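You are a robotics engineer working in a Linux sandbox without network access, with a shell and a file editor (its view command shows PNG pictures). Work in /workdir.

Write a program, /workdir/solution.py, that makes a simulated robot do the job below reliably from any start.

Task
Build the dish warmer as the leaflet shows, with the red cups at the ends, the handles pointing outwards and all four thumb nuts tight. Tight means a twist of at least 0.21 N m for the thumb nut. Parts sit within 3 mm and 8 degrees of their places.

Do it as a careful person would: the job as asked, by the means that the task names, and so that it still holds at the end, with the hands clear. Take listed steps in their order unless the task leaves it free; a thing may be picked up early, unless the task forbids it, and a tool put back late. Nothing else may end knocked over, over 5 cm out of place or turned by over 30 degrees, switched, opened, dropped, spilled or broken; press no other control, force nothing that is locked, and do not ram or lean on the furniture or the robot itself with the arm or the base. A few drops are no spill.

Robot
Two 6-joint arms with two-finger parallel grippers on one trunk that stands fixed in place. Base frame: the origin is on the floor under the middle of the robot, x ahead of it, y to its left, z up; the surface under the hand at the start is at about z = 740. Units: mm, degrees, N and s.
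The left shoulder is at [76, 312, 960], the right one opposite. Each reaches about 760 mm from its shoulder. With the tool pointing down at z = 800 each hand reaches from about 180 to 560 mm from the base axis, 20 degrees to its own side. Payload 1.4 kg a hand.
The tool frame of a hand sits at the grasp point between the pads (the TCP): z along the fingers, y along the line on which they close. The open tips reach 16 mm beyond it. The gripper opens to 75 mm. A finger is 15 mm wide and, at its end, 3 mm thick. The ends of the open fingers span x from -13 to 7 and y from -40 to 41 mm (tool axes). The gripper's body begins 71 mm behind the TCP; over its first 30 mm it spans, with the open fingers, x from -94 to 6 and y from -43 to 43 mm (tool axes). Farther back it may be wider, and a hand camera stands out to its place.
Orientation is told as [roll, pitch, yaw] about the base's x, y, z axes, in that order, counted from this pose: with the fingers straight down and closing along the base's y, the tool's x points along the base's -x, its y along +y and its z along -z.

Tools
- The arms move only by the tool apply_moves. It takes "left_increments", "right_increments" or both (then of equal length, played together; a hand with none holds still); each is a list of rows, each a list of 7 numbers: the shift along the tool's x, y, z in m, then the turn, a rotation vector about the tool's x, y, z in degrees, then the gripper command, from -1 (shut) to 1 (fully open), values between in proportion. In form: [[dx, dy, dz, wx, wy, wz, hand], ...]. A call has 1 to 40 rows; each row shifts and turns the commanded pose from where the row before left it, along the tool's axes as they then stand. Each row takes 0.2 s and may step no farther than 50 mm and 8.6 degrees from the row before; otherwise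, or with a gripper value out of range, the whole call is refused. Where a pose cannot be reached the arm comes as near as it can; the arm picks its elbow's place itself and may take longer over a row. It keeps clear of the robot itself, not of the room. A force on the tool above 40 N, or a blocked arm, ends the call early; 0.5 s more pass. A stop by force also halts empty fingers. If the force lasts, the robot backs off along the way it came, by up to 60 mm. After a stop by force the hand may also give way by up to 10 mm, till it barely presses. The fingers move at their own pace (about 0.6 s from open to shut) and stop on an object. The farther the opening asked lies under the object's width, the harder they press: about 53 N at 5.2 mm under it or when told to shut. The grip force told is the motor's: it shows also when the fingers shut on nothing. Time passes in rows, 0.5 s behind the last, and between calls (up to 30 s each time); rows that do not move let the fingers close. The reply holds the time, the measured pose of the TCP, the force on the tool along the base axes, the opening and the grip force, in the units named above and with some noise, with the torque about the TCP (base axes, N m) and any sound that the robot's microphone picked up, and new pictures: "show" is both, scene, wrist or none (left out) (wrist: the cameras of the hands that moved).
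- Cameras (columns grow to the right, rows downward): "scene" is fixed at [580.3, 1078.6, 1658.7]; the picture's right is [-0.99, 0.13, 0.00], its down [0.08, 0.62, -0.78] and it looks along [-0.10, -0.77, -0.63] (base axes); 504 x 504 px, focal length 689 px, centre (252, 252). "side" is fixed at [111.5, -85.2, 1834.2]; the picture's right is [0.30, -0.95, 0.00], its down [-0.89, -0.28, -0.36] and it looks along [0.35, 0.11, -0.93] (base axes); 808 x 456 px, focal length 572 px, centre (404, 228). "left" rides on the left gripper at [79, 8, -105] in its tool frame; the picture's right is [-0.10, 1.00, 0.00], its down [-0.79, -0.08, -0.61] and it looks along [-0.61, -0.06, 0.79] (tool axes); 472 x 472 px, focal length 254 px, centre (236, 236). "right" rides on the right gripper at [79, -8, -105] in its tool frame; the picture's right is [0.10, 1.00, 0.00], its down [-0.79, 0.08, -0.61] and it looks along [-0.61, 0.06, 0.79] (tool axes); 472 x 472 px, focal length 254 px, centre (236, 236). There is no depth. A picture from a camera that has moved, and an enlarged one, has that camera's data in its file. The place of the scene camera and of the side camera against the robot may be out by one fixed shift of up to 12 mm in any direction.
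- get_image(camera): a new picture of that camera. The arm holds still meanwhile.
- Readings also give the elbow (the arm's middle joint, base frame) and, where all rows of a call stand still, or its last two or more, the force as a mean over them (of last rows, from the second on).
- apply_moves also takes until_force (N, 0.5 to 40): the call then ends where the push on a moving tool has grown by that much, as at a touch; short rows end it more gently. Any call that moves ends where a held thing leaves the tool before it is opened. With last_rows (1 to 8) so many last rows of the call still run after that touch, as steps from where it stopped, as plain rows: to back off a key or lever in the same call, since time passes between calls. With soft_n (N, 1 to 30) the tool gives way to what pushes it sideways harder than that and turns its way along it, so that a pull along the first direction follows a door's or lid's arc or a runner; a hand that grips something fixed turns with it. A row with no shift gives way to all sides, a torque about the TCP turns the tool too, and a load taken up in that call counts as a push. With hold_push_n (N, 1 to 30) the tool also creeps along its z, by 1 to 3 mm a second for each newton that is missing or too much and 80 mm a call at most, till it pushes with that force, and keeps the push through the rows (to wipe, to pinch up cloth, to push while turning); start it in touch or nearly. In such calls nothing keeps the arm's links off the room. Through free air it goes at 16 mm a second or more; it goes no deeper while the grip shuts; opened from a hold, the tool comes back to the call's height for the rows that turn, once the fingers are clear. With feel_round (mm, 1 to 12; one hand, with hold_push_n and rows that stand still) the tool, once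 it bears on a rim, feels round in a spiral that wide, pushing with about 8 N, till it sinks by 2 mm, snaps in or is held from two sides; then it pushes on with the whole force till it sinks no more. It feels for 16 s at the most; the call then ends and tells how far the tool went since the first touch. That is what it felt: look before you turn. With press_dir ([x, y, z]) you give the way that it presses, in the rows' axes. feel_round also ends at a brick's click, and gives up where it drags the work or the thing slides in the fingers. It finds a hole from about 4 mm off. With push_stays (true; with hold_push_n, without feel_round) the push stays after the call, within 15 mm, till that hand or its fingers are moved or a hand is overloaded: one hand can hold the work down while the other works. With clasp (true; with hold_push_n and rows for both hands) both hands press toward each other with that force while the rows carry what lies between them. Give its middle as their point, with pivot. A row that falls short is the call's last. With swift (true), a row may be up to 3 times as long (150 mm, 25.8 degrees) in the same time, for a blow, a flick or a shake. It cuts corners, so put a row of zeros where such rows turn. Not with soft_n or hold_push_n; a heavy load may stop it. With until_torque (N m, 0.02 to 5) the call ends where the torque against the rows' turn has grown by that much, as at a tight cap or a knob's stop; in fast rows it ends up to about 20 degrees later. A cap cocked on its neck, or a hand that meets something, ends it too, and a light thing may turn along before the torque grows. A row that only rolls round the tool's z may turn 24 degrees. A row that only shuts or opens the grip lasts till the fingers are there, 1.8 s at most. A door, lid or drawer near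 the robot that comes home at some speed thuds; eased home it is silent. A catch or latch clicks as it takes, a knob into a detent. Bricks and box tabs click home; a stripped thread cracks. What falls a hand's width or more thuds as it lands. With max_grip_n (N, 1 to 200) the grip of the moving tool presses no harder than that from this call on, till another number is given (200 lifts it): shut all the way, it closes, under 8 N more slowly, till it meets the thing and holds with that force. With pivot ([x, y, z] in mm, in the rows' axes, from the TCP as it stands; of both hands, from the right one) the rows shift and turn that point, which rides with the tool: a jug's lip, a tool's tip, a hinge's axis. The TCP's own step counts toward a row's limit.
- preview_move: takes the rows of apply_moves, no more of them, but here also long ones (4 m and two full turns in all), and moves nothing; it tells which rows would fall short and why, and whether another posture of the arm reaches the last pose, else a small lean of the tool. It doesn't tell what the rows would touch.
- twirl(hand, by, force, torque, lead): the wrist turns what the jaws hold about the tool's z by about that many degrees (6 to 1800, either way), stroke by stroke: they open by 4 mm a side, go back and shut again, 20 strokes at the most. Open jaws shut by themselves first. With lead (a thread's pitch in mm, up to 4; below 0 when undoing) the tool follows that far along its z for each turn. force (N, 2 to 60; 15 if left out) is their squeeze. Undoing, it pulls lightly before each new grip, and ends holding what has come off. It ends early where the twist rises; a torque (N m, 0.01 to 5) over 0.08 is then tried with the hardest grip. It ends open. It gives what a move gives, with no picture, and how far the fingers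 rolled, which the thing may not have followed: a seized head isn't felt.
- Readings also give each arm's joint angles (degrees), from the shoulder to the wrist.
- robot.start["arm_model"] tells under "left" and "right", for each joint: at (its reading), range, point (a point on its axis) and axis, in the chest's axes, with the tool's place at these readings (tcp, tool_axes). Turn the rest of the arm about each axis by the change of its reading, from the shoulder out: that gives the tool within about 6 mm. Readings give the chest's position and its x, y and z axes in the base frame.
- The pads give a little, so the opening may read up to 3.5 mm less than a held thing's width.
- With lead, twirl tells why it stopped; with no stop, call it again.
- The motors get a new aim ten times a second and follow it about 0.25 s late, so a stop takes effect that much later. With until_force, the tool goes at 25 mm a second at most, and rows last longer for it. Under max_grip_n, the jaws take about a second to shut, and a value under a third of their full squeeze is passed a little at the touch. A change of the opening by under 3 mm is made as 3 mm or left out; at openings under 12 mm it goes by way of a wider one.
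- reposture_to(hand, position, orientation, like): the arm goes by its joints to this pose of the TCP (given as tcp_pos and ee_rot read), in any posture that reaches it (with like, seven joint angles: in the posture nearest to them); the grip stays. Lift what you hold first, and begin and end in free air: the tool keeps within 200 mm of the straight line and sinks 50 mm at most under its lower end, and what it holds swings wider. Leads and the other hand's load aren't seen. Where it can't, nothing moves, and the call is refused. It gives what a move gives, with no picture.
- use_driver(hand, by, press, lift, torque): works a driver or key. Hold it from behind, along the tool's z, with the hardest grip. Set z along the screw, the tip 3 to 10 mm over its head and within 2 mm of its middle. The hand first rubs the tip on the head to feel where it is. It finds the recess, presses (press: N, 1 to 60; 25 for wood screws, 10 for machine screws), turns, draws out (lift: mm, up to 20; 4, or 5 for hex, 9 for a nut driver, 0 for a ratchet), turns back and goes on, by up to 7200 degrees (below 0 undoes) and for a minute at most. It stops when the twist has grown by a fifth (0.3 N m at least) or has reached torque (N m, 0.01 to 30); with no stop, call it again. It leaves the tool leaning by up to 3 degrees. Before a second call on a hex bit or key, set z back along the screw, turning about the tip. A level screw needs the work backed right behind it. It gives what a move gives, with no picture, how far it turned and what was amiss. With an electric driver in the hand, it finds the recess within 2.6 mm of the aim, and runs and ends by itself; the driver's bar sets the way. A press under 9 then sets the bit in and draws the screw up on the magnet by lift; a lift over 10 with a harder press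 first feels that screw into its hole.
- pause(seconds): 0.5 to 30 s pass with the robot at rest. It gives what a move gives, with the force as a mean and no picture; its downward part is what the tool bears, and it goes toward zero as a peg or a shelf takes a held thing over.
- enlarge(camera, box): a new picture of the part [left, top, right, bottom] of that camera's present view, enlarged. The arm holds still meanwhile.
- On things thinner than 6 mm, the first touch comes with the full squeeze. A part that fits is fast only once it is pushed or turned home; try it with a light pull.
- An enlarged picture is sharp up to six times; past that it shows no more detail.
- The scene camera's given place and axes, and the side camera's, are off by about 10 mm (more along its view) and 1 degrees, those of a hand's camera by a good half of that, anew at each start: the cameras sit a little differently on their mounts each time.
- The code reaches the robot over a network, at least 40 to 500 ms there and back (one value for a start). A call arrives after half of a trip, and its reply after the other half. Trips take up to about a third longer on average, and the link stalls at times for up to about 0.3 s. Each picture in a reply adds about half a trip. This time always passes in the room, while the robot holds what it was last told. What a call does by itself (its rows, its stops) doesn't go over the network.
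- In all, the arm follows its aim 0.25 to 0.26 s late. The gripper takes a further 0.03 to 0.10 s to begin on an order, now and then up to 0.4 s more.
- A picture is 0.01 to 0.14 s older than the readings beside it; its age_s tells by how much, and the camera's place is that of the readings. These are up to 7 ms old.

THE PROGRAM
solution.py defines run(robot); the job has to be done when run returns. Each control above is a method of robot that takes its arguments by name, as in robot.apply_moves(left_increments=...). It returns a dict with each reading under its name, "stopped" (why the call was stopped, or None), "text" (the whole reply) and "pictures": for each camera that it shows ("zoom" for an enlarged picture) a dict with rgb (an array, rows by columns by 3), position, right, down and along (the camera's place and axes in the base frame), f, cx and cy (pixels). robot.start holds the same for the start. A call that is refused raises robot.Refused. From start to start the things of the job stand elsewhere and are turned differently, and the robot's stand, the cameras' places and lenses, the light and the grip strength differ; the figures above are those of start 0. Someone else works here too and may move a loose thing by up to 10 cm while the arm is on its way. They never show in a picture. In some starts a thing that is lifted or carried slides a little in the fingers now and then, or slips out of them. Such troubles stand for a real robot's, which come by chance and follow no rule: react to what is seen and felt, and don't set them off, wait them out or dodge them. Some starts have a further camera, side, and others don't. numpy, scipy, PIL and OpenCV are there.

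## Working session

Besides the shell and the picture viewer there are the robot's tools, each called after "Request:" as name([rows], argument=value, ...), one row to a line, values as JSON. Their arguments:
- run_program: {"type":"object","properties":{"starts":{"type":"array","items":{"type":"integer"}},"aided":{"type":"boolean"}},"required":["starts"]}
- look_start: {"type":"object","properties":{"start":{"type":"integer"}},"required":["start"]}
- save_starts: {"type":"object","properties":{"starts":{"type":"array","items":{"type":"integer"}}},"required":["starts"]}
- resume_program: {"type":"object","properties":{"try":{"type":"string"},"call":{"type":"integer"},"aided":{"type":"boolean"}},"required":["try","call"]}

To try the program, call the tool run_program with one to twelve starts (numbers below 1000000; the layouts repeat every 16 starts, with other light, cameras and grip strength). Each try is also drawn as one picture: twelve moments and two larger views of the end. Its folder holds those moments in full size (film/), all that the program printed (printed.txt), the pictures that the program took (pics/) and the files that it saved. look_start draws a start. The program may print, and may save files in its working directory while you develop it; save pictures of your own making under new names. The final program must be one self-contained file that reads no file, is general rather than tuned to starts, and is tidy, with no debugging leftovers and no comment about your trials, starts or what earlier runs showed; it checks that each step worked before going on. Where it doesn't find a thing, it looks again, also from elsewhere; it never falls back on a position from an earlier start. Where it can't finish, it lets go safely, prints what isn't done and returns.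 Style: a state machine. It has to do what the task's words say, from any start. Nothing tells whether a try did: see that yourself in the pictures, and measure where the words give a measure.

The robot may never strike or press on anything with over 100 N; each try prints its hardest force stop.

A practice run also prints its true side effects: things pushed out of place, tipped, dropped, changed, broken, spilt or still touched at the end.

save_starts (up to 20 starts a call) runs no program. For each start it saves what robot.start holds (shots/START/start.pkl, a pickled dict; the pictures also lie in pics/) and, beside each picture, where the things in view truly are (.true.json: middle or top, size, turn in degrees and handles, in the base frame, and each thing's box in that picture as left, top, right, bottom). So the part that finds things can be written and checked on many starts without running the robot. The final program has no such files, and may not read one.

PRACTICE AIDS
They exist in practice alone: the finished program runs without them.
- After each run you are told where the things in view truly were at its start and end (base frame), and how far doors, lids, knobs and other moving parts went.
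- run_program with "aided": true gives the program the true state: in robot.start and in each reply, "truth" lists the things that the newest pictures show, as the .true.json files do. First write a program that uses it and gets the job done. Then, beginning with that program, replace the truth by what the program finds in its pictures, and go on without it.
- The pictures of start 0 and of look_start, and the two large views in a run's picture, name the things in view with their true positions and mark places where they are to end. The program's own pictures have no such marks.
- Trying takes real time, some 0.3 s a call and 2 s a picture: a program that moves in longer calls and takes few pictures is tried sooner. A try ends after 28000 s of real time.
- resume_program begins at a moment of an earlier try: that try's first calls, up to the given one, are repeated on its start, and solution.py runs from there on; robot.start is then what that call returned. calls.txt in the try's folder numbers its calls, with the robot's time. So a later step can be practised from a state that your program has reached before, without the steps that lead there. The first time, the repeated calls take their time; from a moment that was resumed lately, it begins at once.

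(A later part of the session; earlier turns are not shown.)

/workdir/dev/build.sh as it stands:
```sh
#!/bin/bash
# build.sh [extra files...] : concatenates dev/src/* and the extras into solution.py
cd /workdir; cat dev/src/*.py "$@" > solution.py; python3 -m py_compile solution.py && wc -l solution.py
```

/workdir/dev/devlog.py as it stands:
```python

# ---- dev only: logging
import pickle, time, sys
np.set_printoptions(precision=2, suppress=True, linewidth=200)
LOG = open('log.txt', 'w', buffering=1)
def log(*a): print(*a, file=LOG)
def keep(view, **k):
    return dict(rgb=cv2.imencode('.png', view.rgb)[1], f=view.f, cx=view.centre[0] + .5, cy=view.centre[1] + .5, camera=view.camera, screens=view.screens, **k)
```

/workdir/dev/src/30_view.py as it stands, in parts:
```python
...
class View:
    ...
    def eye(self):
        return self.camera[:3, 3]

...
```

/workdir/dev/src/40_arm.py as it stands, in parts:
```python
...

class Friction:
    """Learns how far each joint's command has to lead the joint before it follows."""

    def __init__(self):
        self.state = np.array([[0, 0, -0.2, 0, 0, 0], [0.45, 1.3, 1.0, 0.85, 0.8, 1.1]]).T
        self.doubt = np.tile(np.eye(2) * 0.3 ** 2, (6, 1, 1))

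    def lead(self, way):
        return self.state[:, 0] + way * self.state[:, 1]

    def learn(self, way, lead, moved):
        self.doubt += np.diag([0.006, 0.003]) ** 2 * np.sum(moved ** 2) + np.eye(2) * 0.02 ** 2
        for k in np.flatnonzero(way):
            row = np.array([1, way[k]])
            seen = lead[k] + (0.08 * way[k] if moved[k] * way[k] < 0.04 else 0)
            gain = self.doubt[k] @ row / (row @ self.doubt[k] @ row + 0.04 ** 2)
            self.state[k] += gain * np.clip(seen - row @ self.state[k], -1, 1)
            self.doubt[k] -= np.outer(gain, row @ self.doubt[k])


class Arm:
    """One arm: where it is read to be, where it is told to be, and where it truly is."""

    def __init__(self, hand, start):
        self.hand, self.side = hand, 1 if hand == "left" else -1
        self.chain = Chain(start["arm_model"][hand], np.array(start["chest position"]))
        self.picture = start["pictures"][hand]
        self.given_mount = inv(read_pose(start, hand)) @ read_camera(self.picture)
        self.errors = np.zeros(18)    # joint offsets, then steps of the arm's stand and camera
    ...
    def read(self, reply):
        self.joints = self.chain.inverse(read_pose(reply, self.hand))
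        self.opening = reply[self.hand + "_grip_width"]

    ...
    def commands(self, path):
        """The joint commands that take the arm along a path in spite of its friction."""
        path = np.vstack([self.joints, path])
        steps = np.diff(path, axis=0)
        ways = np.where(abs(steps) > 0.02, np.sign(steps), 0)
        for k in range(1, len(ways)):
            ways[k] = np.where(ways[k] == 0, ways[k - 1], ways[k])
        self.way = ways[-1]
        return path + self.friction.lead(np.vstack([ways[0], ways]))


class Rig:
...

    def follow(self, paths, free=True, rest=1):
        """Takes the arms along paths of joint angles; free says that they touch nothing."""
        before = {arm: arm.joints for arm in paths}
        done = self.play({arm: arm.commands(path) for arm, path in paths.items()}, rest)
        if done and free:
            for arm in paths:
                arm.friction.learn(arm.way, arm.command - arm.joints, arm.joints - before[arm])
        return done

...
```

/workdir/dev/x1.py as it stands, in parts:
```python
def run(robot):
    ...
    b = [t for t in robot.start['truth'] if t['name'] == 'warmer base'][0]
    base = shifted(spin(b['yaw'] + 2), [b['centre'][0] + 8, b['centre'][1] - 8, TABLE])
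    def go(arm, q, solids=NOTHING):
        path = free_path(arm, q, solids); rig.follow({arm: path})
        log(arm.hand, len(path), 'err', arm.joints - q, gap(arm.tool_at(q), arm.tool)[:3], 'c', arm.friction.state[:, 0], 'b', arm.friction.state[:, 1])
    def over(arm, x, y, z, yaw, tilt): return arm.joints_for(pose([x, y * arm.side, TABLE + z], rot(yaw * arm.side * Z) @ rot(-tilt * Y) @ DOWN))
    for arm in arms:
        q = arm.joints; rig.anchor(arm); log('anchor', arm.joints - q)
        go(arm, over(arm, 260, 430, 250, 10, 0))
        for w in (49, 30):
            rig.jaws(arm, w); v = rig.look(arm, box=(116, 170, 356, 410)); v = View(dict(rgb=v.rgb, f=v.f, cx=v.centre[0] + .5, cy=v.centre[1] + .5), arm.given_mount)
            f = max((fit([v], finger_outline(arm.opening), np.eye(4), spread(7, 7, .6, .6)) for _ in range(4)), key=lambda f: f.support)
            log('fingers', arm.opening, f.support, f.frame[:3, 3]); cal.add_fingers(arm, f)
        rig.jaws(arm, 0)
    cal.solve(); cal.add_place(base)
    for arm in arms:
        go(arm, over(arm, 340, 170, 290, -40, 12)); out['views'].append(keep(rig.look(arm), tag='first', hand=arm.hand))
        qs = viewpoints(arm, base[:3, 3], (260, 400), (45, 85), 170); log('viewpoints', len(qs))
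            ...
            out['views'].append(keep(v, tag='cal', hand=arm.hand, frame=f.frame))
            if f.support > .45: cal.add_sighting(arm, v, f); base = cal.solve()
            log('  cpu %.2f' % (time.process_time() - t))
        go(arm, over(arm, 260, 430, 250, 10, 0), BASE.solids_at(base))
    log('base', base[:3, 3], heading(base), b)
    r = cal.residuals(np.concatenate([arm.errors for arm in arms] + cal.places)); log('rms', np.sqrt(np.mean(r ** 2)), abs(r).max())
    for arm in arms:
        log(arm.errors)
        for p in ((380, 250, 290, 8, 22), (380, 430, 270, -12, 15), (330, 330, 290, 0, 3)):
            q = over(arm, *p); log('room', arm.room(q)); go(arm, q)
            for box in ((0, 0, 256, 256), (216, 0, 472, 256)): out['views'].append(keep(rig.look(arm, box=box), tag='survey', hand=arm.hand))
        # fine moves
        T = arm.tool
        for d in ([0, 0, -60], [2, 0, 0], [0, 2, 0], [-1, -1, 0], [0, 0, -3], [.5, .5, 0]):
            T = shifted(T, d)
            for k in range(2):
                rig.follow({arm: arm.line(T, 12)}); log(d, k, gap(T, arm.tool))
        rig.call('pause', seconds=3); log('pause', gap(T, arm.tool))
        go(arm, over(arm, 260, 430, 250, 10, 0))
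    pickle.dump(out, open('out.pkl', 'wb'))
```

View /tmp/v.png

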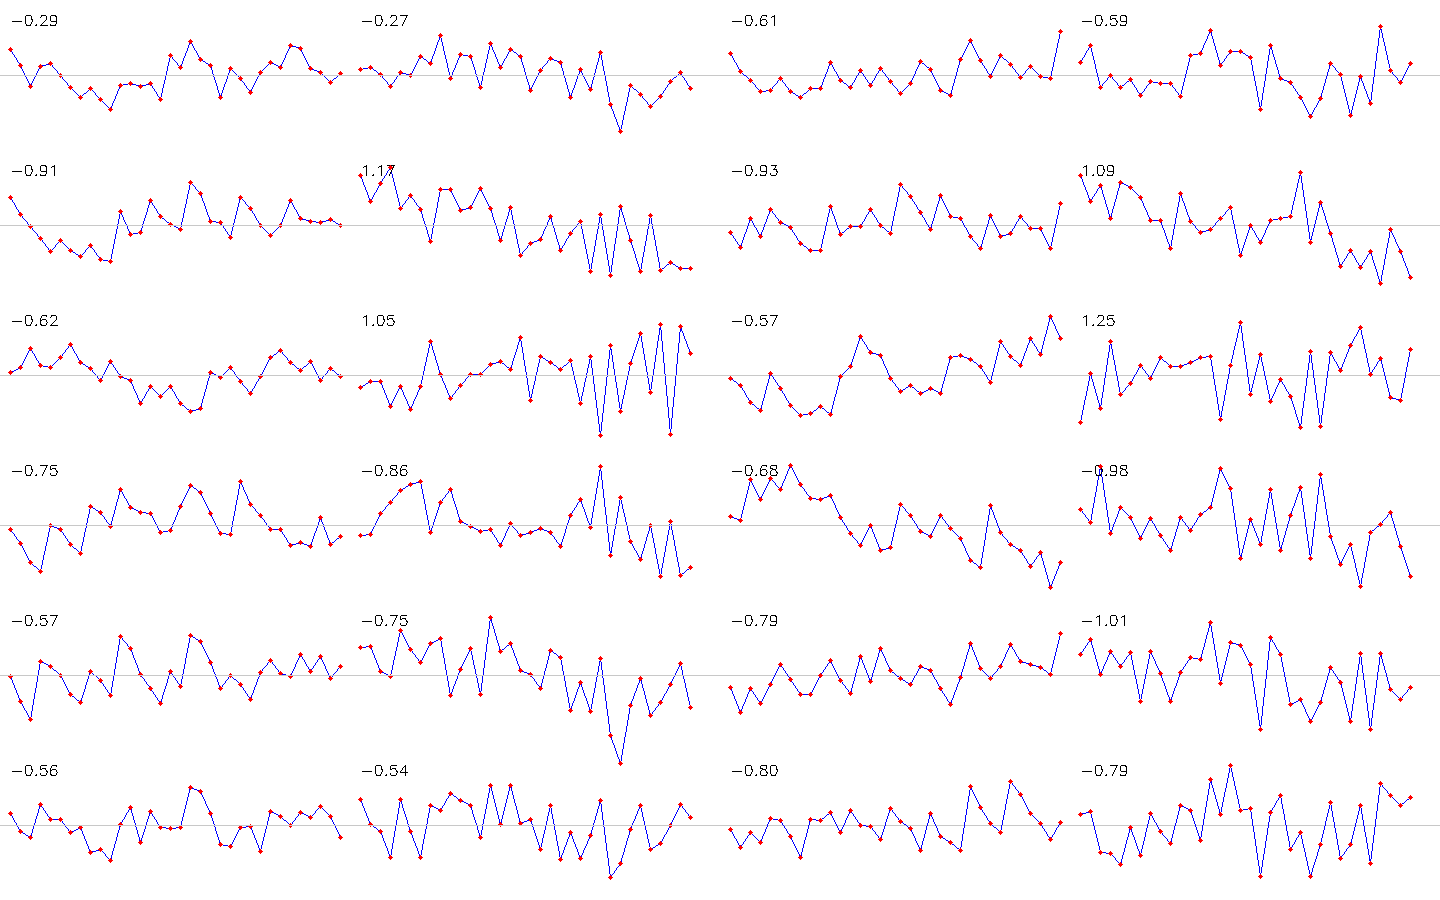

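```bash
cd /workdir; cat > dev/ed.py <<'E'
def sub(f,a,b,n=1):
    f='/workdir/dev/src/'+f if '/' not in f else f
    s=open(f).read(); assert a in s,(f,a[:80]); assert n==0 or s.count(a)==n,(f,a[:80],s.count(a)); open(f,'w').write(s.replace(a,b))
def cut(f,a,b,new):
    """replace from marker a up to (not including) marker b"""
    f='/workdir/dev/src/'+f if '/' not in f else f
    s=open(f).read(); assert s.count(a)==1,(f,a,s.count(a)); i=s.index(a); j=s.index(b,i+len(a)) if b else len(s); open(f,'w').write(s[:i]+new+s[j:])
E
python3 - <<'E'
exec(open('/workdir/dev/ed.py').read())
cut('40_arm.py','class Friction:','class Arm:','''class Friction:
    """Learns how far each joint's command has to lead the joint before it follows."""

    def __init__(self):
        self.state = np.array([[0, 0, -0.1, 0, 0, 0], [0.35, 1.05, 0.9, 0.85, 0.6, 0.75]]).T
        self.doubt = np.tile(np.eye(2) * 0.2 ** 2, (6, 1, 1))

    def lead(self, way):
        return self.state[:, 0] + way * self.state[:, 1]

    def learn(self, way, lead, moved):
        travel = np.linalg.norm(moved)
        self.doubt += np.eye(2) * (0.015 ** 2 + (0.0015 * travel) ** 2)
        for k in np.flatnonzero(way):
            row = np.array([1, way[k]])
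            seen = lead[k] + (0.15 * way[k] if moved[k] * way[k] < 0.05 else 0)
            gain = self.doubt[k] @ row / (row @ self.doubt[k] @ row + (0.17 + 0.01 * travel) ** 2)
            self.state[k] += gain * np.clip(seen - row @ self.state[k], -1, 1)
            self.doubt[k] -= np.outer(gain, row @ self.doubt[k])


''')
sub('40_arm.py','ways = np.where(abs(steps) > 0.02, np.sign(steps), 0)','ways = np.sign(steps) * (abs(steps) > 0.02) * (np.ptp(path, axis=0) > 0.08)')
sub('40_arm.py','def follow(self, paths, free=True, rest=1)','def follow(self, paths, free=True, rest=2)')
cut('/workdir/dev/x1.py','        # fine moves','        go(arm, over(arm, 260, 430, 250, 10, 0))\n    pickle','')
sub('/workdir/dev/x1.py','((380, 250, 290, 8, 22), (380, 430, 270, -12, 15), (330, 330, 290, 0, 3))','((400, 240, 270, 8, 24), (390, 440, 250, -12, 16), (340, 330, 260, 0, 5))')
E
dev/build.sh dev/devlog.py dev/x1.py
```

```text
921 solution.py
```

Request:
run_program(starts=[17,18,19,20,21,22,23,24,25,26,27,28], aided=true)

```text
start 17: the program ran to its end; ended at 98 s after 70 calls; force stops 0; side effects: none; picture: runs/010_start17/film.png
truly, at the start (base frame, mm): warmer base middle [498.0, -50.0, 792.0], turned -90.0 degrees; top grid middle [637.0, -71.0, 746.0], turned -91.0 degrees; candle cup middle [365.0, 329.0, 750.0], turned -114.0 degrees; tea light middle [536.0, 390.0, 756.0], turned -90.0 degrees; candle cup middle [447.0, 405.0, 758.0], turned -127.0 degrees; tea light middle [532.0, 333.0, 756.0], turned -167.0 degrees; candle cup middle [387.0, 163.0, 750.0], turned 140.0 degrees; tea light middle [536.0, 250.0, 756.0], turned -90.0 degrees; candle cup middle [446.0, 253.0, 758.0], turned -149.0 degrees; tea light middle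 [536.0, 180.0, 756.0], turned -90.0 degrees; china pillar middle [627.0, 435.0, 767.0], turned -24.0 degrees; china pillar middle [667.0, 355.0, 749.0], turned 96.0 degrees; china pillar middle [642.0, 143.0, 767.0], turned -110.0 degrees; china pillar middle [606.0, 214.0, 775.0], turned 4.0 degrees; wooden handle middle [558.0, -286.0, 756.0], turned -90.0 degrees; wooden handle middle [626.0, -448.0, 756.0], turned 92.0 degrees
truly, at the end (base frame, mm): warmer base middle [498.0, -50.0, 792.0], turned -90.0 degrees; top grid middle [637.0, -71.0, 746.0], turned -91.0 degrees; candle cup middle [365.0, 329.0, 750.0], turned -114.0 degrees; tea light middle [536.0, 390.0, 756.0], turned -90.0 degrees; candle cup middle [447.0, 405.0, 758.0], turned -127.0 degrees; tea light middle [532.0, 333.0, 756.0], turned -167.0 degrees; candle cup middle [387.0, 163.0, 750.0], turned 140.0 degrees; tea light middle [536.0, 250.0, 756.0], turned -90.0 degrees; candle cup middle [446.0, 253.0, 758.0], turned -149.0 degrees; tea light middle [536.0, 180.0, 756.0], turned -90.0 degrees; china pillar middle [627.0, 435.0, 767.0], turned -24.0 degrees; china pillar middle [667.0, 355.0, 749.0], turned 96.0 degrees; china pillar middle [642.0, 143.0, 767.0], turned -110.0 degrees; china pillar middle [606.0, 214.0, 775.0], turned 4.0 degrees; wooden handle middle [558.0, -286.0, 756.0], turned -90.0 degrees; wooden handle middle [626.0, -448.0, 756.0], turned 92.0 degrees

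start 18: the program ran to its end; ended at 117 s after 70 calls; force stops 0; side effects: none; picture: runs/010_start18/film.png
truly, at the start (base frame, mm): warmer base middle [498.0, -50.0, 792.0], turned -90.0 degrees; top grid middle [660.0, -39.0, 746.0], turned -90.0 degrees; candle cup middle [464.0, 320.0, 758.0], turned -90.0 degrees; tea light middle [536.0, 390.0, 756.0], turned -90.0 degrees; candle cup middle [457.0, 403.0, 758.0], turned 139.0 degrees; tea light middle [536.0, 320.0, 756.0], turned -90.0 degrees; candle cup middle [403.0, 162.0, 750.0], turned 108.0 degrees; tea light middle [536.0, 250.0, 756.0], turned -90.0 degrees; candle cup middle [401.0, 239.0, 750.0], turned 177.0 degrees; tea light middle [541.0, 156.0, 756.0], turned 37.0 degrees; china pillar middle [592.0, 418.0, 775.0], turned 82.0 degrees; china pillar middle [580.0, 338.0, 775.0], turned 17.0 degrees; china pillar middle [596.0, 164.0, 775.0], turned -63.0 degrees; china pillar middle [600.0, 214.0, 775.0], turned 24.0 degrees; wooden handle middle [558.0, -285.0, 756.0], turned -90.0 degrees; wooden handle middle [617.0, -428.0, 756.0], turned -157.0 degrees
truly, at the end (base frame, mm): warmer base middle [498.0, -50.0, 792.0], turned -90.0 degrees; top grid middle [660.0, -39.0, 746.0], turned -90.0 degrees; candle cup middle [464.0, 320.0, 758.0], turned -90.0 degrees; tea light middle [536.0, 390.0, 756.0], turned -90.0 degrees; candle cup middle [457.0, 403.0, 758.0], turned 139.0 degrees; tea light middle [536.0, 320.0, 756.0], turned -90.0 degrees; candle cup middle [403.0, 162.0, 750.0], turned 108.0 degrees; tea light middle [536.0, 250.0, 756.0], turned -90.0 degrees; candle cup middle [401.0, 239.0, 750.0], turned 177.0 degrees; tea light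 middle [541.0, 156.0, 756.0], turned 37.0 degrees; china pillar middle [592.0, 418.0, 775.0], turned 82.0 degrees; china pillar middle [580.0, 338.0, 775.0], turned 17.0 degrees; china pillar middle [596.0, 164.0, 775.0], turned -63.0 degrees; china pillar middle [600.0, 214.0, 775.0], turned 24.0 degrees; wooden handle middle [558.0, -285.0, 756.0], turned -90.0 degrees; wooden handle middle [617.0, -428.0, 756.0], turned -157.0 degrees

start 19: the program ran to its end; ended at 111 s after 70 calls; force stops 0; side effects: none; picture: runs/010_start19/film.png
truly, at the start (base frame, mm): warmer base middle [462.0, 48.0, 792.0], turned -106.0 degrees; top grid middle [656.0, 67.0, 746.0], turned -88.0 degrees; candle cup middle [364.0, 343.0, 750.0], turned 104.0 degrees; tea light middle [527.0, 522.0, 756.0], turned -84.0 degrees; candle cup middle [464.0, 490.0, 758.0], turned -90.0 degrees; tea light middle [536.0, 420.0, 756.0], turned -90.0 degrees; candle cup middle [436.0, 285.0, 758.0], turned -88.0 degrees; tea light middle [536.0, 350.0, 756.0], turned -90.0 degrees; candle cup middle [464.0, 350.0, 758.0], turned -90.0 degrees; tea light middle [644.0, 370.0, 748.0], turned 81.0 degrees; china pillar middle [632.0, 532.0, 767.0], turned 92.0 degrees; china pillar middle [602.0, 455.0, 775.0], turned 103.0 degrees; china pillar middle [642.0, 280.0, 767.0], turned 85.0 degrees; china pillar middle [596.0, 374.0, 775.0], turned 115.0 degrees; wooden handle middle [558.0, -186.0, 756.0], turned -90.0 degrees; wooden handle middle [558.0, -279.0, 756.0], turned -90.0 degrees
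truly, at the end (base frame, mm): warmer base middle [462.0, 48.0, 792.0], turned -106.0 degrees; top grid middle [656.0, 67.0, 746.0], turned -88.0 degrees; candle cup middle [364.0, 343.0, 750.0], turned 104.0 degrees; tea light middle [527.0, 522.0, 756.0], turned -84.0 degrees; candle cup middle [464.0, 490.0, 758.0], turned -90.0 degrees; tea light middle [536.0, 420.0, 756.0], turned -90.0 degrees; candle cup middle [436.0, 285.0, 758.0], turned -88.0 degrees; tea light middle [536.0, 350.0, 756.0], turned -90.0 degrees; candle cup middle [464.0, 350.0, 758.0], turned -90.0 degrees; tea light middle [644.0, 370.0, 748.0], turned 81.0 degrees; china pillar middle [632.0, 532.0, 767.0], turned 92.0 degrees; china pillar middle [602.0, 455.0, 775.0], turned 103.0 degrees; china pillar middle [642.0, 280.0, 767.0], turned 85.0 degrees; china pillar middle [596.0, 374.0, 775.0], turned 115.0 degrees; wooden handle middle [558.0, -186.0, 756.0], turned -90.0 degrees; wooden handle middle [558.0, -279.0, 756.0], turned -90.0 degrees

start 20: the program ran to its end; ended at 116 s after 70 calls; force stops 0; side effects: none; picture: runs/010_start20/film.png
truly, at the start (base frame, mm): warmer base middle [460.0, -144.0, 792.0], turned -96.0 degrees; top grid middle [647.0, -166.0, 746.0], turned -89.0 degrees; candle cup middle [425.0, 219.0, 756.0], turned -122.0 degrees; tea light middle [536.0, 290.0, 756.0], turned -90.0 degrees; candle cup middle [464.0, 290.0, 758.0], turned -90.0 degrees; tea light middle [619.0, 202.0, 756.0], turned -136.0 degrees; candle cup middle [464.0, 80.0, 758.0], turned -90.0 degrees; tea light middle [545.0, 192.0, 756.0], turned -149.0 degrees; candle cup middle [464.0, 150.0, 758.0], turned -90.0 degrees; tea light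 middle [536.0, 80.0, 756.0], turned -90.0 degrees; china pillar middle [593.0, 290.0, 775.0], turned -90.0 degrees; china pillar middle [658.0, 324.0, 749.0], turned 90.0 degrees; china pillar middle [622.0, 144.0, 775.0], turned -172.0 degrees; china pillar middle [618.0, 46.0, 775.0], turned 146.0 degrees; wooden handle middle [558.0, -385.0, 756.0], turned -90.0 degrees; wooden handle middle [616.0, -515.0, 756.0], turned 125.0 degrees
truly, at the end (base frame, mm): warmer base middle [460.0, -144.0, 792.0], turned -96.0 degrees; top grid middle [647.0, -166.0, 746.0], turned -89.0 degrees; candle cup middle [425.0, 219.0, 756.0], turned -122.0 degrees; tea light middle [536.0, 290.0, 756.0], turned -90.0 degrees; candle cup middle [464.0, 290.0, 758.0], turned -90.0 degrees; tea light middle [619.0, 202.0, 756.0], turned -136.0 degrees; candle cup middle [464.0, 80.0, 758.0], turned -90.0 degrees; tea light middle [545.0, 192.0, 756.0], turned -149.0 degrees; candle cup middle [464.0, 150.0, 758.0], turned -90.0 degrees; tea light middle [536.0, 80.0, 756.0], turned -90.0 degrees; china pillar middle [593.0, 290.0, 775.0], turned -90.0 degrees; china pillar middle [658.0, 324.0, 749.0], turned 90.0 degrees; china pillar middle [622.0, 144.0, 775.0], turned -172.0 degrees; china pillar middle [618.0, 46.0, 775.0], turned 146.0 degrees; wooden handle middle [558.0, -385.0, 756.0], turned -90.0 degrees; wooden handle middle [616.0, -515.0, 756.0], turned 125.0 degrees

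start 21: the program ran to its end; ended at 118 s after 70 calls; force stops 0; side effects: none; picture: runs/010_start21/film.png
truly, at the start (base frame, mm): warmer base middle [452.0, 79.0, 792.0], turned -3.0 degrees; top grid middle [703.0, 0.0, 746.0], turned -90.0 degrees; candle cup middle [514.0, 370.0, 758.0], turned -90.0 degrees; tea light middle [586.0, 440.0, 756.0], turned -90.0 degrees; candle cup middle [514.0, 440.0, 758.0], turned -90.0 degrees; tea light middle [586.0, 370.0, 756.0], turned -90.0 degrees; candle cup middle [514.0, 230.0, 758.0], turned -90.0 degrees; tea light middle [586.0, 300.0, 756.0], turned -90.0 degrees; candle cup middle [514.0, 300.0, 758.0], turned -90.0 degrees; tea light middle [586.0, 230.0, 756.0], turned -90.0 degrees; china pillar middle [668.0, 519.0, 749.0], turned -6.0 degrees; china pillar middle [636.0, 382.0, 775.0], turned -51.0 degrees; china pillar middle [661.0, 322.0, 775.0], turned 100.0 degrees; china pillar middle [636.0, 183.0, 767.0], turned 160.0 degrees; wooden handle middle [594.0, -235.0, 756.0], turned -86.0 degrees; wooden handle middle [679.0, -368.0, 755.0], turned -28.0 degrees
truly, at the end (base frame, mm): warmer base middle [452.0, 79.0, 792.0], turned -3.0 degrees; top grid middle [703.0, 0.0, 746.0], turned -90.0 degrees; candle cup middle [514.0, 370.0, 758.0], turned -90.0 degrees; tea light middle [586.0, 440.0, 756.0], turned -90.0 degrees; candle cup middle [514.0, 440.0, 758.0], turned -90.0 degrees; tea light middle [586.0, 370.0, 756.0], turned -90.0 degrees; candle cup middle [514.0, 230.0, 758.0], turned -90.0 degrees; tea light middle [586.0, 300.0, 756.0], turned -90.0 degrees; candle cup middle [514.0, 300.0, 758.0], turned -90.0 degrees; tea light middle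 [586.0, 230.0, 756.0], turned -90.0 degrees; china pillar middle [668.0, 519.0, 749.0], turned -6.0 degrees; china pillar middle [636.0, 382.0, 775.0], turned -51.0 degrees; china pillar middle [661.0, 322.0, 775.0], turned 100.0 degrees; china pillar middle [636.0, 183.0, 767.0], turned 160.0 degrees; wooden handle middle [594.0, -235.0, 756.0], turned -86.0 degrees; wooden handle middle [679.0, -368.0, 755.0], turned -28.0 degrees

start 22: the program ran to its end; ended at 108 s after 70 calls; force stops 0; side effects: none; picture: runs/010_start22/film.png
truly, at the start (base frame, mm): warmer base middle [478.0, -53.0, 792.0], turned -91.0 degrees; top grid middle [643.0, -57.0, 746.0], turned -93.0 degrees; candle cup middle [377.0, 237.0, 750.0], turned -60.0 degrees; tea light middle [504.0, 392.0, 756.0], turned 102.0 degrees; candle cup middle [429.0, 433.0, 756.0], turned 134.0 degrees; tea light middle [536.0, 320.0, 756.0], turned -90.0 degrees; candle cup middle [449.0, 189.0, 758.0], turned 1.0 degrees; tea light middle [536.0, 250.0, 756.0], turned -90.0 degrees; candle cup middle [464.0, 250.0, 758.0], turned -90.0 degrees; tea light middle [536.0, 180.0, 756.0], turned -90.0 degrees; china pillar middle [556.0, 459.0, 749.0], turned 23.0 degrees; china pillar middle [657.0, 324.0, 749.0], turned -89.0 degrees; china pillar middle [574.0, 105.0, 749.0], turned -4.0 degrees; china pillar middle [644.0, 227.0, 767.0], turned -2.0 degrees; wooden handle middle [556.0, -286.0, 756.0], turned -93.0 degrees; wooden handle middle [550.0, -379.0, 756.0], turned -93.0 degrees
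truly, at the end (base frame, mm): warmer base middle [478.0, -53.0, 792.0], turned -91.0 degrees; top grid middle [643.0, -57.0, 746.0], turned -93.0 degrees; candle cup middle [377.0, 237.0, 750.0], turned -60.0 degrees; tea light middle [504.0, 392.0, 756.0], turned 102.0 degrees; candle cup middle [429.0, 433.0, 756.0], turned 134.0 degrees; tea light middle [536.0, 320.0, 756.0], turned -90.0 degrees; candle cup middle [449.0, 189.0, 758.0], turned 1.0 degrees; tea light middle [536.0, 250.0, 756.0], turned -90.0 degrees; candle cup middle [464.0, 250.0, 758.0], turned -90.0 degrees; tea light middle [536.0, 180.0, 756.0], turned -90.0 degrees; china pillar middle [556.0, 459.0, 749.0], turned 23.0 degrees; china pillar middle [657.0, 324.0, 749.0], turned -89.0 degrees; china pillar middle [574.0, 105.0, 749.0], turned -4.0 degrees; china pillar middle [644.0, 227.0, 767.0], turned -2.0 degrees; wooden handle middle [556.0, -286.0, 756.0], turned -93.0 degrees; wooden handle middle [550.0, -379.0, 756.0], turned -93.0 degrees

start 23: the program ran to its end; ended at 94 s after 70 calls; force stops 0; side effects: none; picture: runs/010_start23/film.png
truly, at the start (base frame, mm): warmer base middle [497.0, -152.0, 792.0], turned -89.0 degrees; top grid middle [653.0, -150.0, 746.0], turned -90.0 degrees; candle cup middle [372.0, 207.0, 750.0], turned -34.0 degrees; tea light middle [536.0, 290.0, 756.0], turned -90.0 degrees; candle cup middle [455.0, 337.0, 755.0], turned -174.0 degrees; tea light middle [473.0, 273.0, 756.0], turned 89.0 degrees; candle cup middle [387.0, 102.0, 750.0], turned 170.0 degrees; tea light middle [536.0, 150.0, 756.0], turned -90.0 degrees; candle cup middle [459.0, 132.0, 758.0], turned -33.0 degrees; tea light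 middle [543.0, 83.0, 756.0], turned 152.0 degrees; china pillar middle [579.0, 260.0, 775.0], turned 172.0 degrees; china pillar middle [516.0, 202.0, 775.0], turned 109.0 degrees; china pillar middle [654.0, 195.0, 767.0], turned 45.0 degrees; china pillar middle [643.0, 114.0, 767.0], turned 26.0 degrees; wooden handle middle [558.0, -386.0, 756.0], turned -90.0 degrees; wooden handle middle [633.0, -530.0, 755.0], turned 16.0 degrees
truly, at the end (base frame, mm): warmer base middle [497.0, -152.0, 792.0], turned -89.0 degrees; top grid middle [653.0, -150.0, 746.0], turned -90.0 degrees; candle cup middle [372.0, 207.0, 750.0], turned -34.0 degrees; tea light middle [536.0, 290.0, 756.0], turned -90.0 degrees; candle cup middle [455.0, 337.0, 755.0], turned -174.0 degrees; tea light middle [473.0, 273.0, 756.0], turned 89.0 degrees; candle cup middle [387.0, 102.0, 750.0], turned 170.0 degrees; tea light middle [536.0, 150.0, 756.0], turned -90.0 degrees; candle cup middle [459.0, 132.0, 758.0], turned -33.0 degrees; tea light middle [543.0, 83.0, 756.0], turned 152.0 degrees; china pillar middle [579.0, 260.0, 775.0], turned 172.0 degrees; china pillar middle [516.0, 202.0, 775.0], turned 109.0 degrees; china pillar middle [654.0, 195.0, 767.0], turned 45.0 degrees; china pillar middle [643.0, 114.0, 767.0], turned 26.0 degrees; wooden handle middle [558.0, -386.0, 756.0], turned -90.0 degrees; wooden handle middle [633.0, -530.0, 755.0], turned 16.0 degrees

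start 24: the program ran to its end; ended at 97 s after 70 calls; force stops 0; side effects: none; picture: runs/010_start24/film.png
truly, at the start (base frame, mm): warmer base middle [477.0, -139.0, 792.0], turned -90.0 degrees; top grid middle [643.0, -166.0, 746.0], turned -85.0 degrees; candle cup middle [389.0, 219.0, 750.0], turned 175.0 degrees; tea light middle [536.0, 290.0, 756.0], turned -90.0 degrees; candle cup middle [464.0, 290.0, 758.0], turned -90.0 degrees; tea light middle [536.0, 220.0, 756.0], turned -90.0 degrees; candle cup middle [464.0, 80.0, 758.0], turned -90.0 degrees; tea light middle [536.0, 150.0, 756.0], turned -90.0 degrees; candle cup middle [387.0, 129.0, 750.0], turned -137.0 degrees; tea light middle [536.0, 80.0, 756.0], turned -90.0 degrees; china pillar middle [593.0, 290.0, 775.0], turned -90.0 degrees; china pillar middle [582.0, 255.0, 775.0], turned 86.0 degrees; china pillar middle [601.0, 198.0, 775.0], turned 156.0 degrees; china pillar middle [667.0, 71.0, 749.0], turned 94.0 degrees; wooden handle middle [560.0, -389.0, 756.0], turned -87.0 degrees; wooden handle middle [566.0, -482.0, 756.0], turned -87.0 degrees
truly, at the end (base frame, mm): warmer base middle [477.0, -139.0, 792.0], turned -90.0 degrees; top grid middle [643.0, -166.0, 746.0], turned -85.0 degrees; candle cup middle [389.0, 219.0, 750.0], turned 175.0 degrees; tea light middle [536.0, 290.0, 756.0], turned -90.0 degrees; candle cup middle [464.0, 290.0, 758.0], turned -90.0 degrees; tea light middle [536.0, 220.0, 756.0], turned -90.0 degrees; candle cup middle [464.0, 80.0, 758.0], turned -90.0 degrees; tea light middle [536.0, 150.0, 756.0], turned -90.0 degrees; candle cup middle [387.0, 129.0, 750.0], turned -137.0 degrees; tea light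 middle [536.0, 80.0, 756.0], turned -90.0 degrees; china pillar middle [593.0, 290.0, 775.0], turned -90.0 degrees; china pillar middle [582.0, 255.0, 775.0], turned 86.0 degrees; china pillar middle [601.0, 198.0, 775.0], turned 156.0 degrees; china pillar middle [667.0, 71.0, 749.0], turned 94.0 degrees; wooden handle middle [560.0, -389.0, 756.0], turned -87.0 degrees; wooden handle middle [566.0, -482.0, 756.0], turned -87.0 degrees

start 25: the program ran to its end; ended at 104 s after 70 calls; force stops 0; side effects: none; picture: runs/010_start25/film.png
truly, at the start (base frame, mm): warmer base middle [494.0, -43.0, 792.0], turned -93.0 degrees; top grid middle [659.0, -46.0, 746.0], turned -89.0 degrees; candle cup middle [365.0, 229.0, 750.0], turned 76.0 degrees; tea light middle [631.0, 346.0, 754.0], turned -8.0 degrees; candle cup middle [479.0, 412.0, 758.0], turned -123.0 degrees; tea light middle [536.0, 320.0, 756.0], turned -90.0 degrees; candle cup middle [449.0, 182.0, 758.0], turned 154.0 degrees; tea light middle [642.0, 286.0, 748.0], turned 71.0 degrees; candle cup middle [464.0, 250.0, 758.0], turned -90.0 degrees; tea light middle [561.0, 197.0, 756.0], turned -126.0 degrees; china pillar middle [585.0, 421.0, 775.0], turned -65.0 degrees; china pillar middle [580.0, 371.0, 775.0], turned -13.0 degrees; china pillar middle [643.0, 199.0, 767.0], turned -122.0 degrees; china pillar middle [541.0, 251.0, 775.0], turned 62.0 degrees; wooden handle middle [578.0, -280.0, 756.0], turned 70.0 degrees; wooden handle middle [558.0, -378.0, 756.0], turned -90.0 degrees
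truly, at the end (base frame, mm): warmer base middle [494.0, -43.0, 792.0], turned -93.0 degrees; top grid middle [659.0, -46.0, 746.0], turned -89.0 degrees; candle cup middle [365.0, 229.0, 750.0], turned 76.0 degrees; tea light middle [631.0, 346.0, 754.0], turned -8.0 degrees; candle cup middle [479.0, 412.0, 758.0], turned -123.0 degrees; tea light middle [536.0, 320.0, 756.0], turned -90.0 degrees; candle cup middle [449.0, 182.0, 758.0], turned 154.0 degrees; tea light middle [642.0, 286.0, 748.0], turned 71.0 degrees; candle cup middle [464.0, 250.0, 758.0], turned -90.0 degrees; tea light middle [561.0, 197.0, 756.0], turned -126.0 degrees; china pillar middle [585.0, 421.0, 775.0], turned -65.0 degrees; china pillar middle [580.0, 371.0, 775.0], turned -13.0 degrees; china pillar middle [643.0, 199.0, 767.0], turned -122.0 degrees; china pillar middle [541.0, 251.0, 775.0], turned 62.0 degrees; wooden handle middle [578.0, -280.0, 756.0], turned 70.0 degrees; wooden handle middle [558.0, -378.0, 756.0], turned -90.0 degrees

start 26: the program ran to its end; ended at 116 s after 70 calls; force stops 0; side effects: none; picture: runs/010_start26/film.png
truly, at the start (base frame, mm): warmer base middle [497.0, -1.0, 792.0], turned -91.0 degrees; top grid middle [651.0, -14.0, 746.0], turned -94.0 degrees; candle cup middle [348.0, 285.0, 750.0], turned 8.0 degrees; tea light middle [536.0, 440.0, 756.0], turned -90.0 degrees; candle cup middle [458.0, 408.0, 758.0], turned 91.0 degrees; tea light middle [563.0, 373.0, 756.0], turned -84.0 degrees; candle cup middle [420.0, 212.0, 755.0], turned 172.0 degrees; tea light middle [536.0, 300.0, 756.0], turned -90.0 degrees; candle cup middle [464.0, 300.0, 758.0], turned -90.0 degrees; tea light middle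 [536.0, 230.0, 756.0], turned -90.0 degrees; china pillar middle [611.0, 416.0, 775.0], turned 119.0 degrees; china pillar middle [661.0, 365.0, 749.0], turned 88.0 degrees; china pillar middle [614.0, 301.0, 775.0], turned 84.0 degrees; china pillar middle [669.0, 227.0, 749.0], turned -84.0 degrees; wooden handle middle [542.0, -235.0, 756.0], turned 87.0 degrees; wooden handle middle [558.0, -329.0, 756.0], turned -90.0 degrees
truly, at the end (base frame, mm): warmer base middle [497.0, -1.0, 792.0], turned -91.0 degrees; top grid middle [651.0, -14.0, 746.0], turned -94.0 degrees; candle cup middle [348.0, 285.0, 750.0], turned 8.0 degrees; tea light middle [536.0, 440.0, 756.0], turned -90.0 degrees; candle cup middle [458.0, 408.0, 758.0], turned 91.0 degrees; tea light middle [563.0, 373.0, 756.0], turned -84.0 degrees; candle cup middle [420.0, 212.0, 755.0], turned 172.0 degrees; tea light middle [536.0, 300.0, 756.0], turned -90.0 degrees; candle cup middle [464.0, 300.0, 758.0], turned -90.0 degrees; tea light middle [536.0, 230.0, 756.0], turned -90.0 degrees; china pillar middle [611.0, 416.0, 775.0], turned 119.0 degrees; china pillar middle [661.0, 365.0, 749.0], turned 88.0 degrees; china pillar middle [614.0, 301.0, 775.0], turned 84.0 degrees; china pillar middle [669.0, 227.0, 749.0], turned -84.0 degrees; wooden handle middle [542.0, -235.0, 756.0], turned 87.0 degrees; wooden handle middle [558.0, -329.0, 756.0], turned -90.0 degrees

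start 27: the program ran to its end; ended at 96 s after 70 calls; force stops 0; side effects: none; picture: runs/010_start27/film.png
truly, at the start (base frame, mm): warmer base middle [504.0, -53.0, 792.0], turned -90.0 degrees; top grid middle [654.0, -60.0, 746.0], turned -92.0 degrees; candle cup middle [369.0, 316.0, 750.0], turned -130.0 degrees; tea light middle [573.0, 379.0, 756.0], turned 32.0 degrees; candle cup middle [469.0, 434.0, 756.0], turned -172.0 degrees; tea light middle [536.0, 320.0, 756.0], turned -90.0 degrees; candle cup middle [489.0, 181.0, 758.0], turned -90.0 degrees; tea light middle [536.0, 250.0, 756.0], turned -90.0 degrees; candle cup middle [391.0, 196.0, 750.0], turned -21.0 degrees; tea light middle [643.0, 206.0, 748.0], turned -98.0 degrees; china pillar middle [662.0, 394.0, 749.0], turned -90.0 degrees; china pillar middle [593.0, 320.0, 775.0], turned -90.0 degrees; china pillar middle [595.0, 115.0, 749.0], turned -29.0 degrees; china pillar middle [568.0, 199.0, 775.0], turned 92.0 degrees; wooden handle middle [549.0, -273.0, 756.0], turned 95.0 degrees; wooden handle middle [552.0, -377.0, 756.0], turned -90.0 degrees
truly, at the end (base frame, mm): warmer base middle [504.0, -53.0, 792.0], turned -90.0 degrees; top grid middle [654.0, -60.0, 746.0], turned -92.0 degrees; candle cup middle [369.0, 316.0, 750.0], turned -130.0 degrees; tea light middle [573.0, 379.0, 756.0], turned 32.0 degrees; candle cup middle [469.0, 434.0, 756.0], turned -172.0 degrees; tea light middle [536.0, 320.0, 756.0], turned -90.0 degrees; candle cup middle [489.0, 181.0, 758.0], turned -90.0 degrees; tea light middle [536.0, 250.0, 756.0], turned -90.0 degrees; candle cup middle [391.0, 196.0, 750.0], turned -21.0 degrees; tea light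 middle [643.0, 206.0, 748.0], turned -98.0 degrees; china pillar middle [662.0, 394.0, 749.0], turned -90.0 degrees; china pillar middle [593.0, 320.0, 775.0], turned -90.0 degrees; china pillar middle [595.0, 115.0, 749.0], turned -29.0 degrees; china pillar middle [568.0, 199.0, 775.0], turned 92.0 degrees; wooden handle middle [549.0, -273.0, 756.0], turned 95.0 degrees; wooden handle middle [552.0, -377.0, 756.0], turned -90.0 degrees

start 28: the program ran to its end; ended at 111 s after 70 calls; force stops 0; side effects: none; picture: runs/010_start28/film.png
truly, at the start (base frame, mm): warmer base middle [404.0, 38.0, 792.0], turned -17.0 degrees; top grid middle [653.0, 50.0, 746.0], turned -90.0 degrees; candle cup middle [373.0, 428.0, 750.0], turned -101.0 degrees; tea light middle [575.0, 530.0, 755.0], turned 180.0 degrees; candle cup middle [470.0, 536.0, 756.0], turned -97.0 degrees; tea light middle [536.0, 420.0, 756.0], turned -90.0 degrees; candle cup middle [395.0, 324.0, 750.0], turned 162.0 degrees; tea light middle [537.0, 318.0, 756.0], turned 40.0 degrees; candle cup middle [464.0, 350.0, 758.0], turned -90.0 degrees; tea light middle [736.0, 375.0, 748.0], turned -117.0 degrees; china pillar middle [582.0, 477.0, 775.0], turned -29.0 degrees; china pillar middle [593.0, 420.0, 775.0], turned -90.0 degrees; china pillar middle [639.0, 269.0, 767.0], turned -132.0 degrees; china pillar middle [554.0, 232.0, 767.0], turned 7.0 degrees; wooden handle middle [558.0, -185.0, 756.0], turned -90.0 degrees; wooden handle middle [558.0, -278.0, 756.0], turned -90.0 degrees
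truly, at the end (base frame, mm): warmer base middle [404.0, 38.0, 792.0], turned -17.0 degrees; top grid middle [653.0, 50.0, 746.0], turned -90.0 degrees; candle cup middle [373.0, 428.0, 750.0], turned -101.0 degrees; tea light middle [575.0, 530.0, 755.0], turned 180.0 degrees; candle cup middle [470.0, 536.0, 756.0], turned -97.0 degrees; tea light middle [536.0, 420.0, 756.0], turned -90.0 degrees; candle cup middle [395.0, 324.0, 750.0], turned 162.0 degrees; tea light middle [537.0, 318.0, 756.0], turned 40.0 degrees; candle cup middle [464.0, 350.0, 758.0], turned -90.0 degrees; tea light middle [736.0, 375.0, 748.0], turned -117.0 degrees; china pillar middle [582.0, 477.0, 775.0], turned -29.0 degrees; china pillar middle [593.0, 420.0, 775.0], turned -90.0 degrees; china pillar middle [639.0, 269.0, 767.0], turned -132.0 degrees; china pillar middle [554.0, 232.0, 767.0], turned 7.0 degrees; wooden handle middle [558.0, -185.0, 756.0], turned -90.0 degrees; wooden handle middle [558.0, -278.0, 756.0], turned -90.0 degrees
```

```bash
cd /workdir; for d in runs/010_*; do echo $d $(grep 'base sup' $d/log.txt | awk '{print $3}' | sort | head -1) $(grep fingers $d/log.txt | awk '{print substr($3,1,4)}') $(grep '^rms' $d/log.txt | cut -c1-9) $(grep '^base' $d/log.txt | cut -c1-36) $(grep '^base' $d/log.txt | grep -o "'centre[^]]*\|yaw[^,]*"); done
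```

```text
runs/010_start17 0.71 0.96 0.96 0.96 0.95 rms 0.840 base [503.82 -51.62 740. ] -90.1802 'centre': [498.0, -50.0, 792.0 yaw': -90.0
runs/010_start18 0.27 0.97 0.97 0.94 0.96 rms 1.454 base [492.59 -34.24 740. ] -87.7238 'centre': [498.0, -50.0, 792.0 yaw': -90.0
runs/010_start19 0.73 0.93 0.96 0.87 0.89 rms 0.688 base [464.46 46.66 740. ] -105.960 'centre': [462.0, 48.0, 792.0 yaw': -106.0
runs/010_start20 0.67 0.95 0.93 0.93 0.95 rms 0.894 base [ 454.34 -137.39 740. ] -94.9 'centre': [460.0, -144.0, 792.0 yaw': -96.0
runs/010_start21 0.80 0.96 0.96 0.95 0.97 rms 0.757 base [459.4 76.2 740. ] -3.72020876 'centre': [452.0, 79.0, 792.0 yaw': -3.0
runs/010_start22 0.76 0.96 0.98 0.93 0.91 rms 0.721 base [472.86 -40.97 740. ] -89.5480 'centre': [478.0, -53.0, 792.0 yaw': -91.0
runs/010_start23 0.20 0.92 0.93 0.95 0.95 rms 0.854 base [ 490.57 -153.36 740. ] -89.3 'centre': [497.0, -152.0, 792.0 yaw': -89.0
runs/010_start24 0.11 0.96 0.94 0.91 0.94 rms 3.409 base [ 472.72 -159.5 740. ] -93.3 'centre': [477.0, -139.0, 792.0 yaw': -90.0
runs/010_start25 0.64 0.96 0.97 0.94 0.95 rms 0.760 base [500.75 -34.5 740. ] -91.8142 'centre': [494.0, -43.0, 792.0 yaw': -93.0
runs/010_start26 0.74 0.96 0.96 0.94 0.97 rms 0.806 base [490.41 -5.01 740. ] -91.4782 'centre': [497.0, -1.0, 792.0 yaw': -91.0
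runs/010_start27 0.72 0.96 0.97 0.95 0.96 rms 0.827 base [505.06 -64.16 740. ] -90.8788 'centre': [504.0, -53.0, 792.0 yaw': -90.0
runs/010_start28 0.82 0.90 0.96 0.91 0.86 rms 0.772 base [394.39 45.36 740. ] -15.3259 'centre': [404.0, 38.0, 792.0 yaw': -17.0
```

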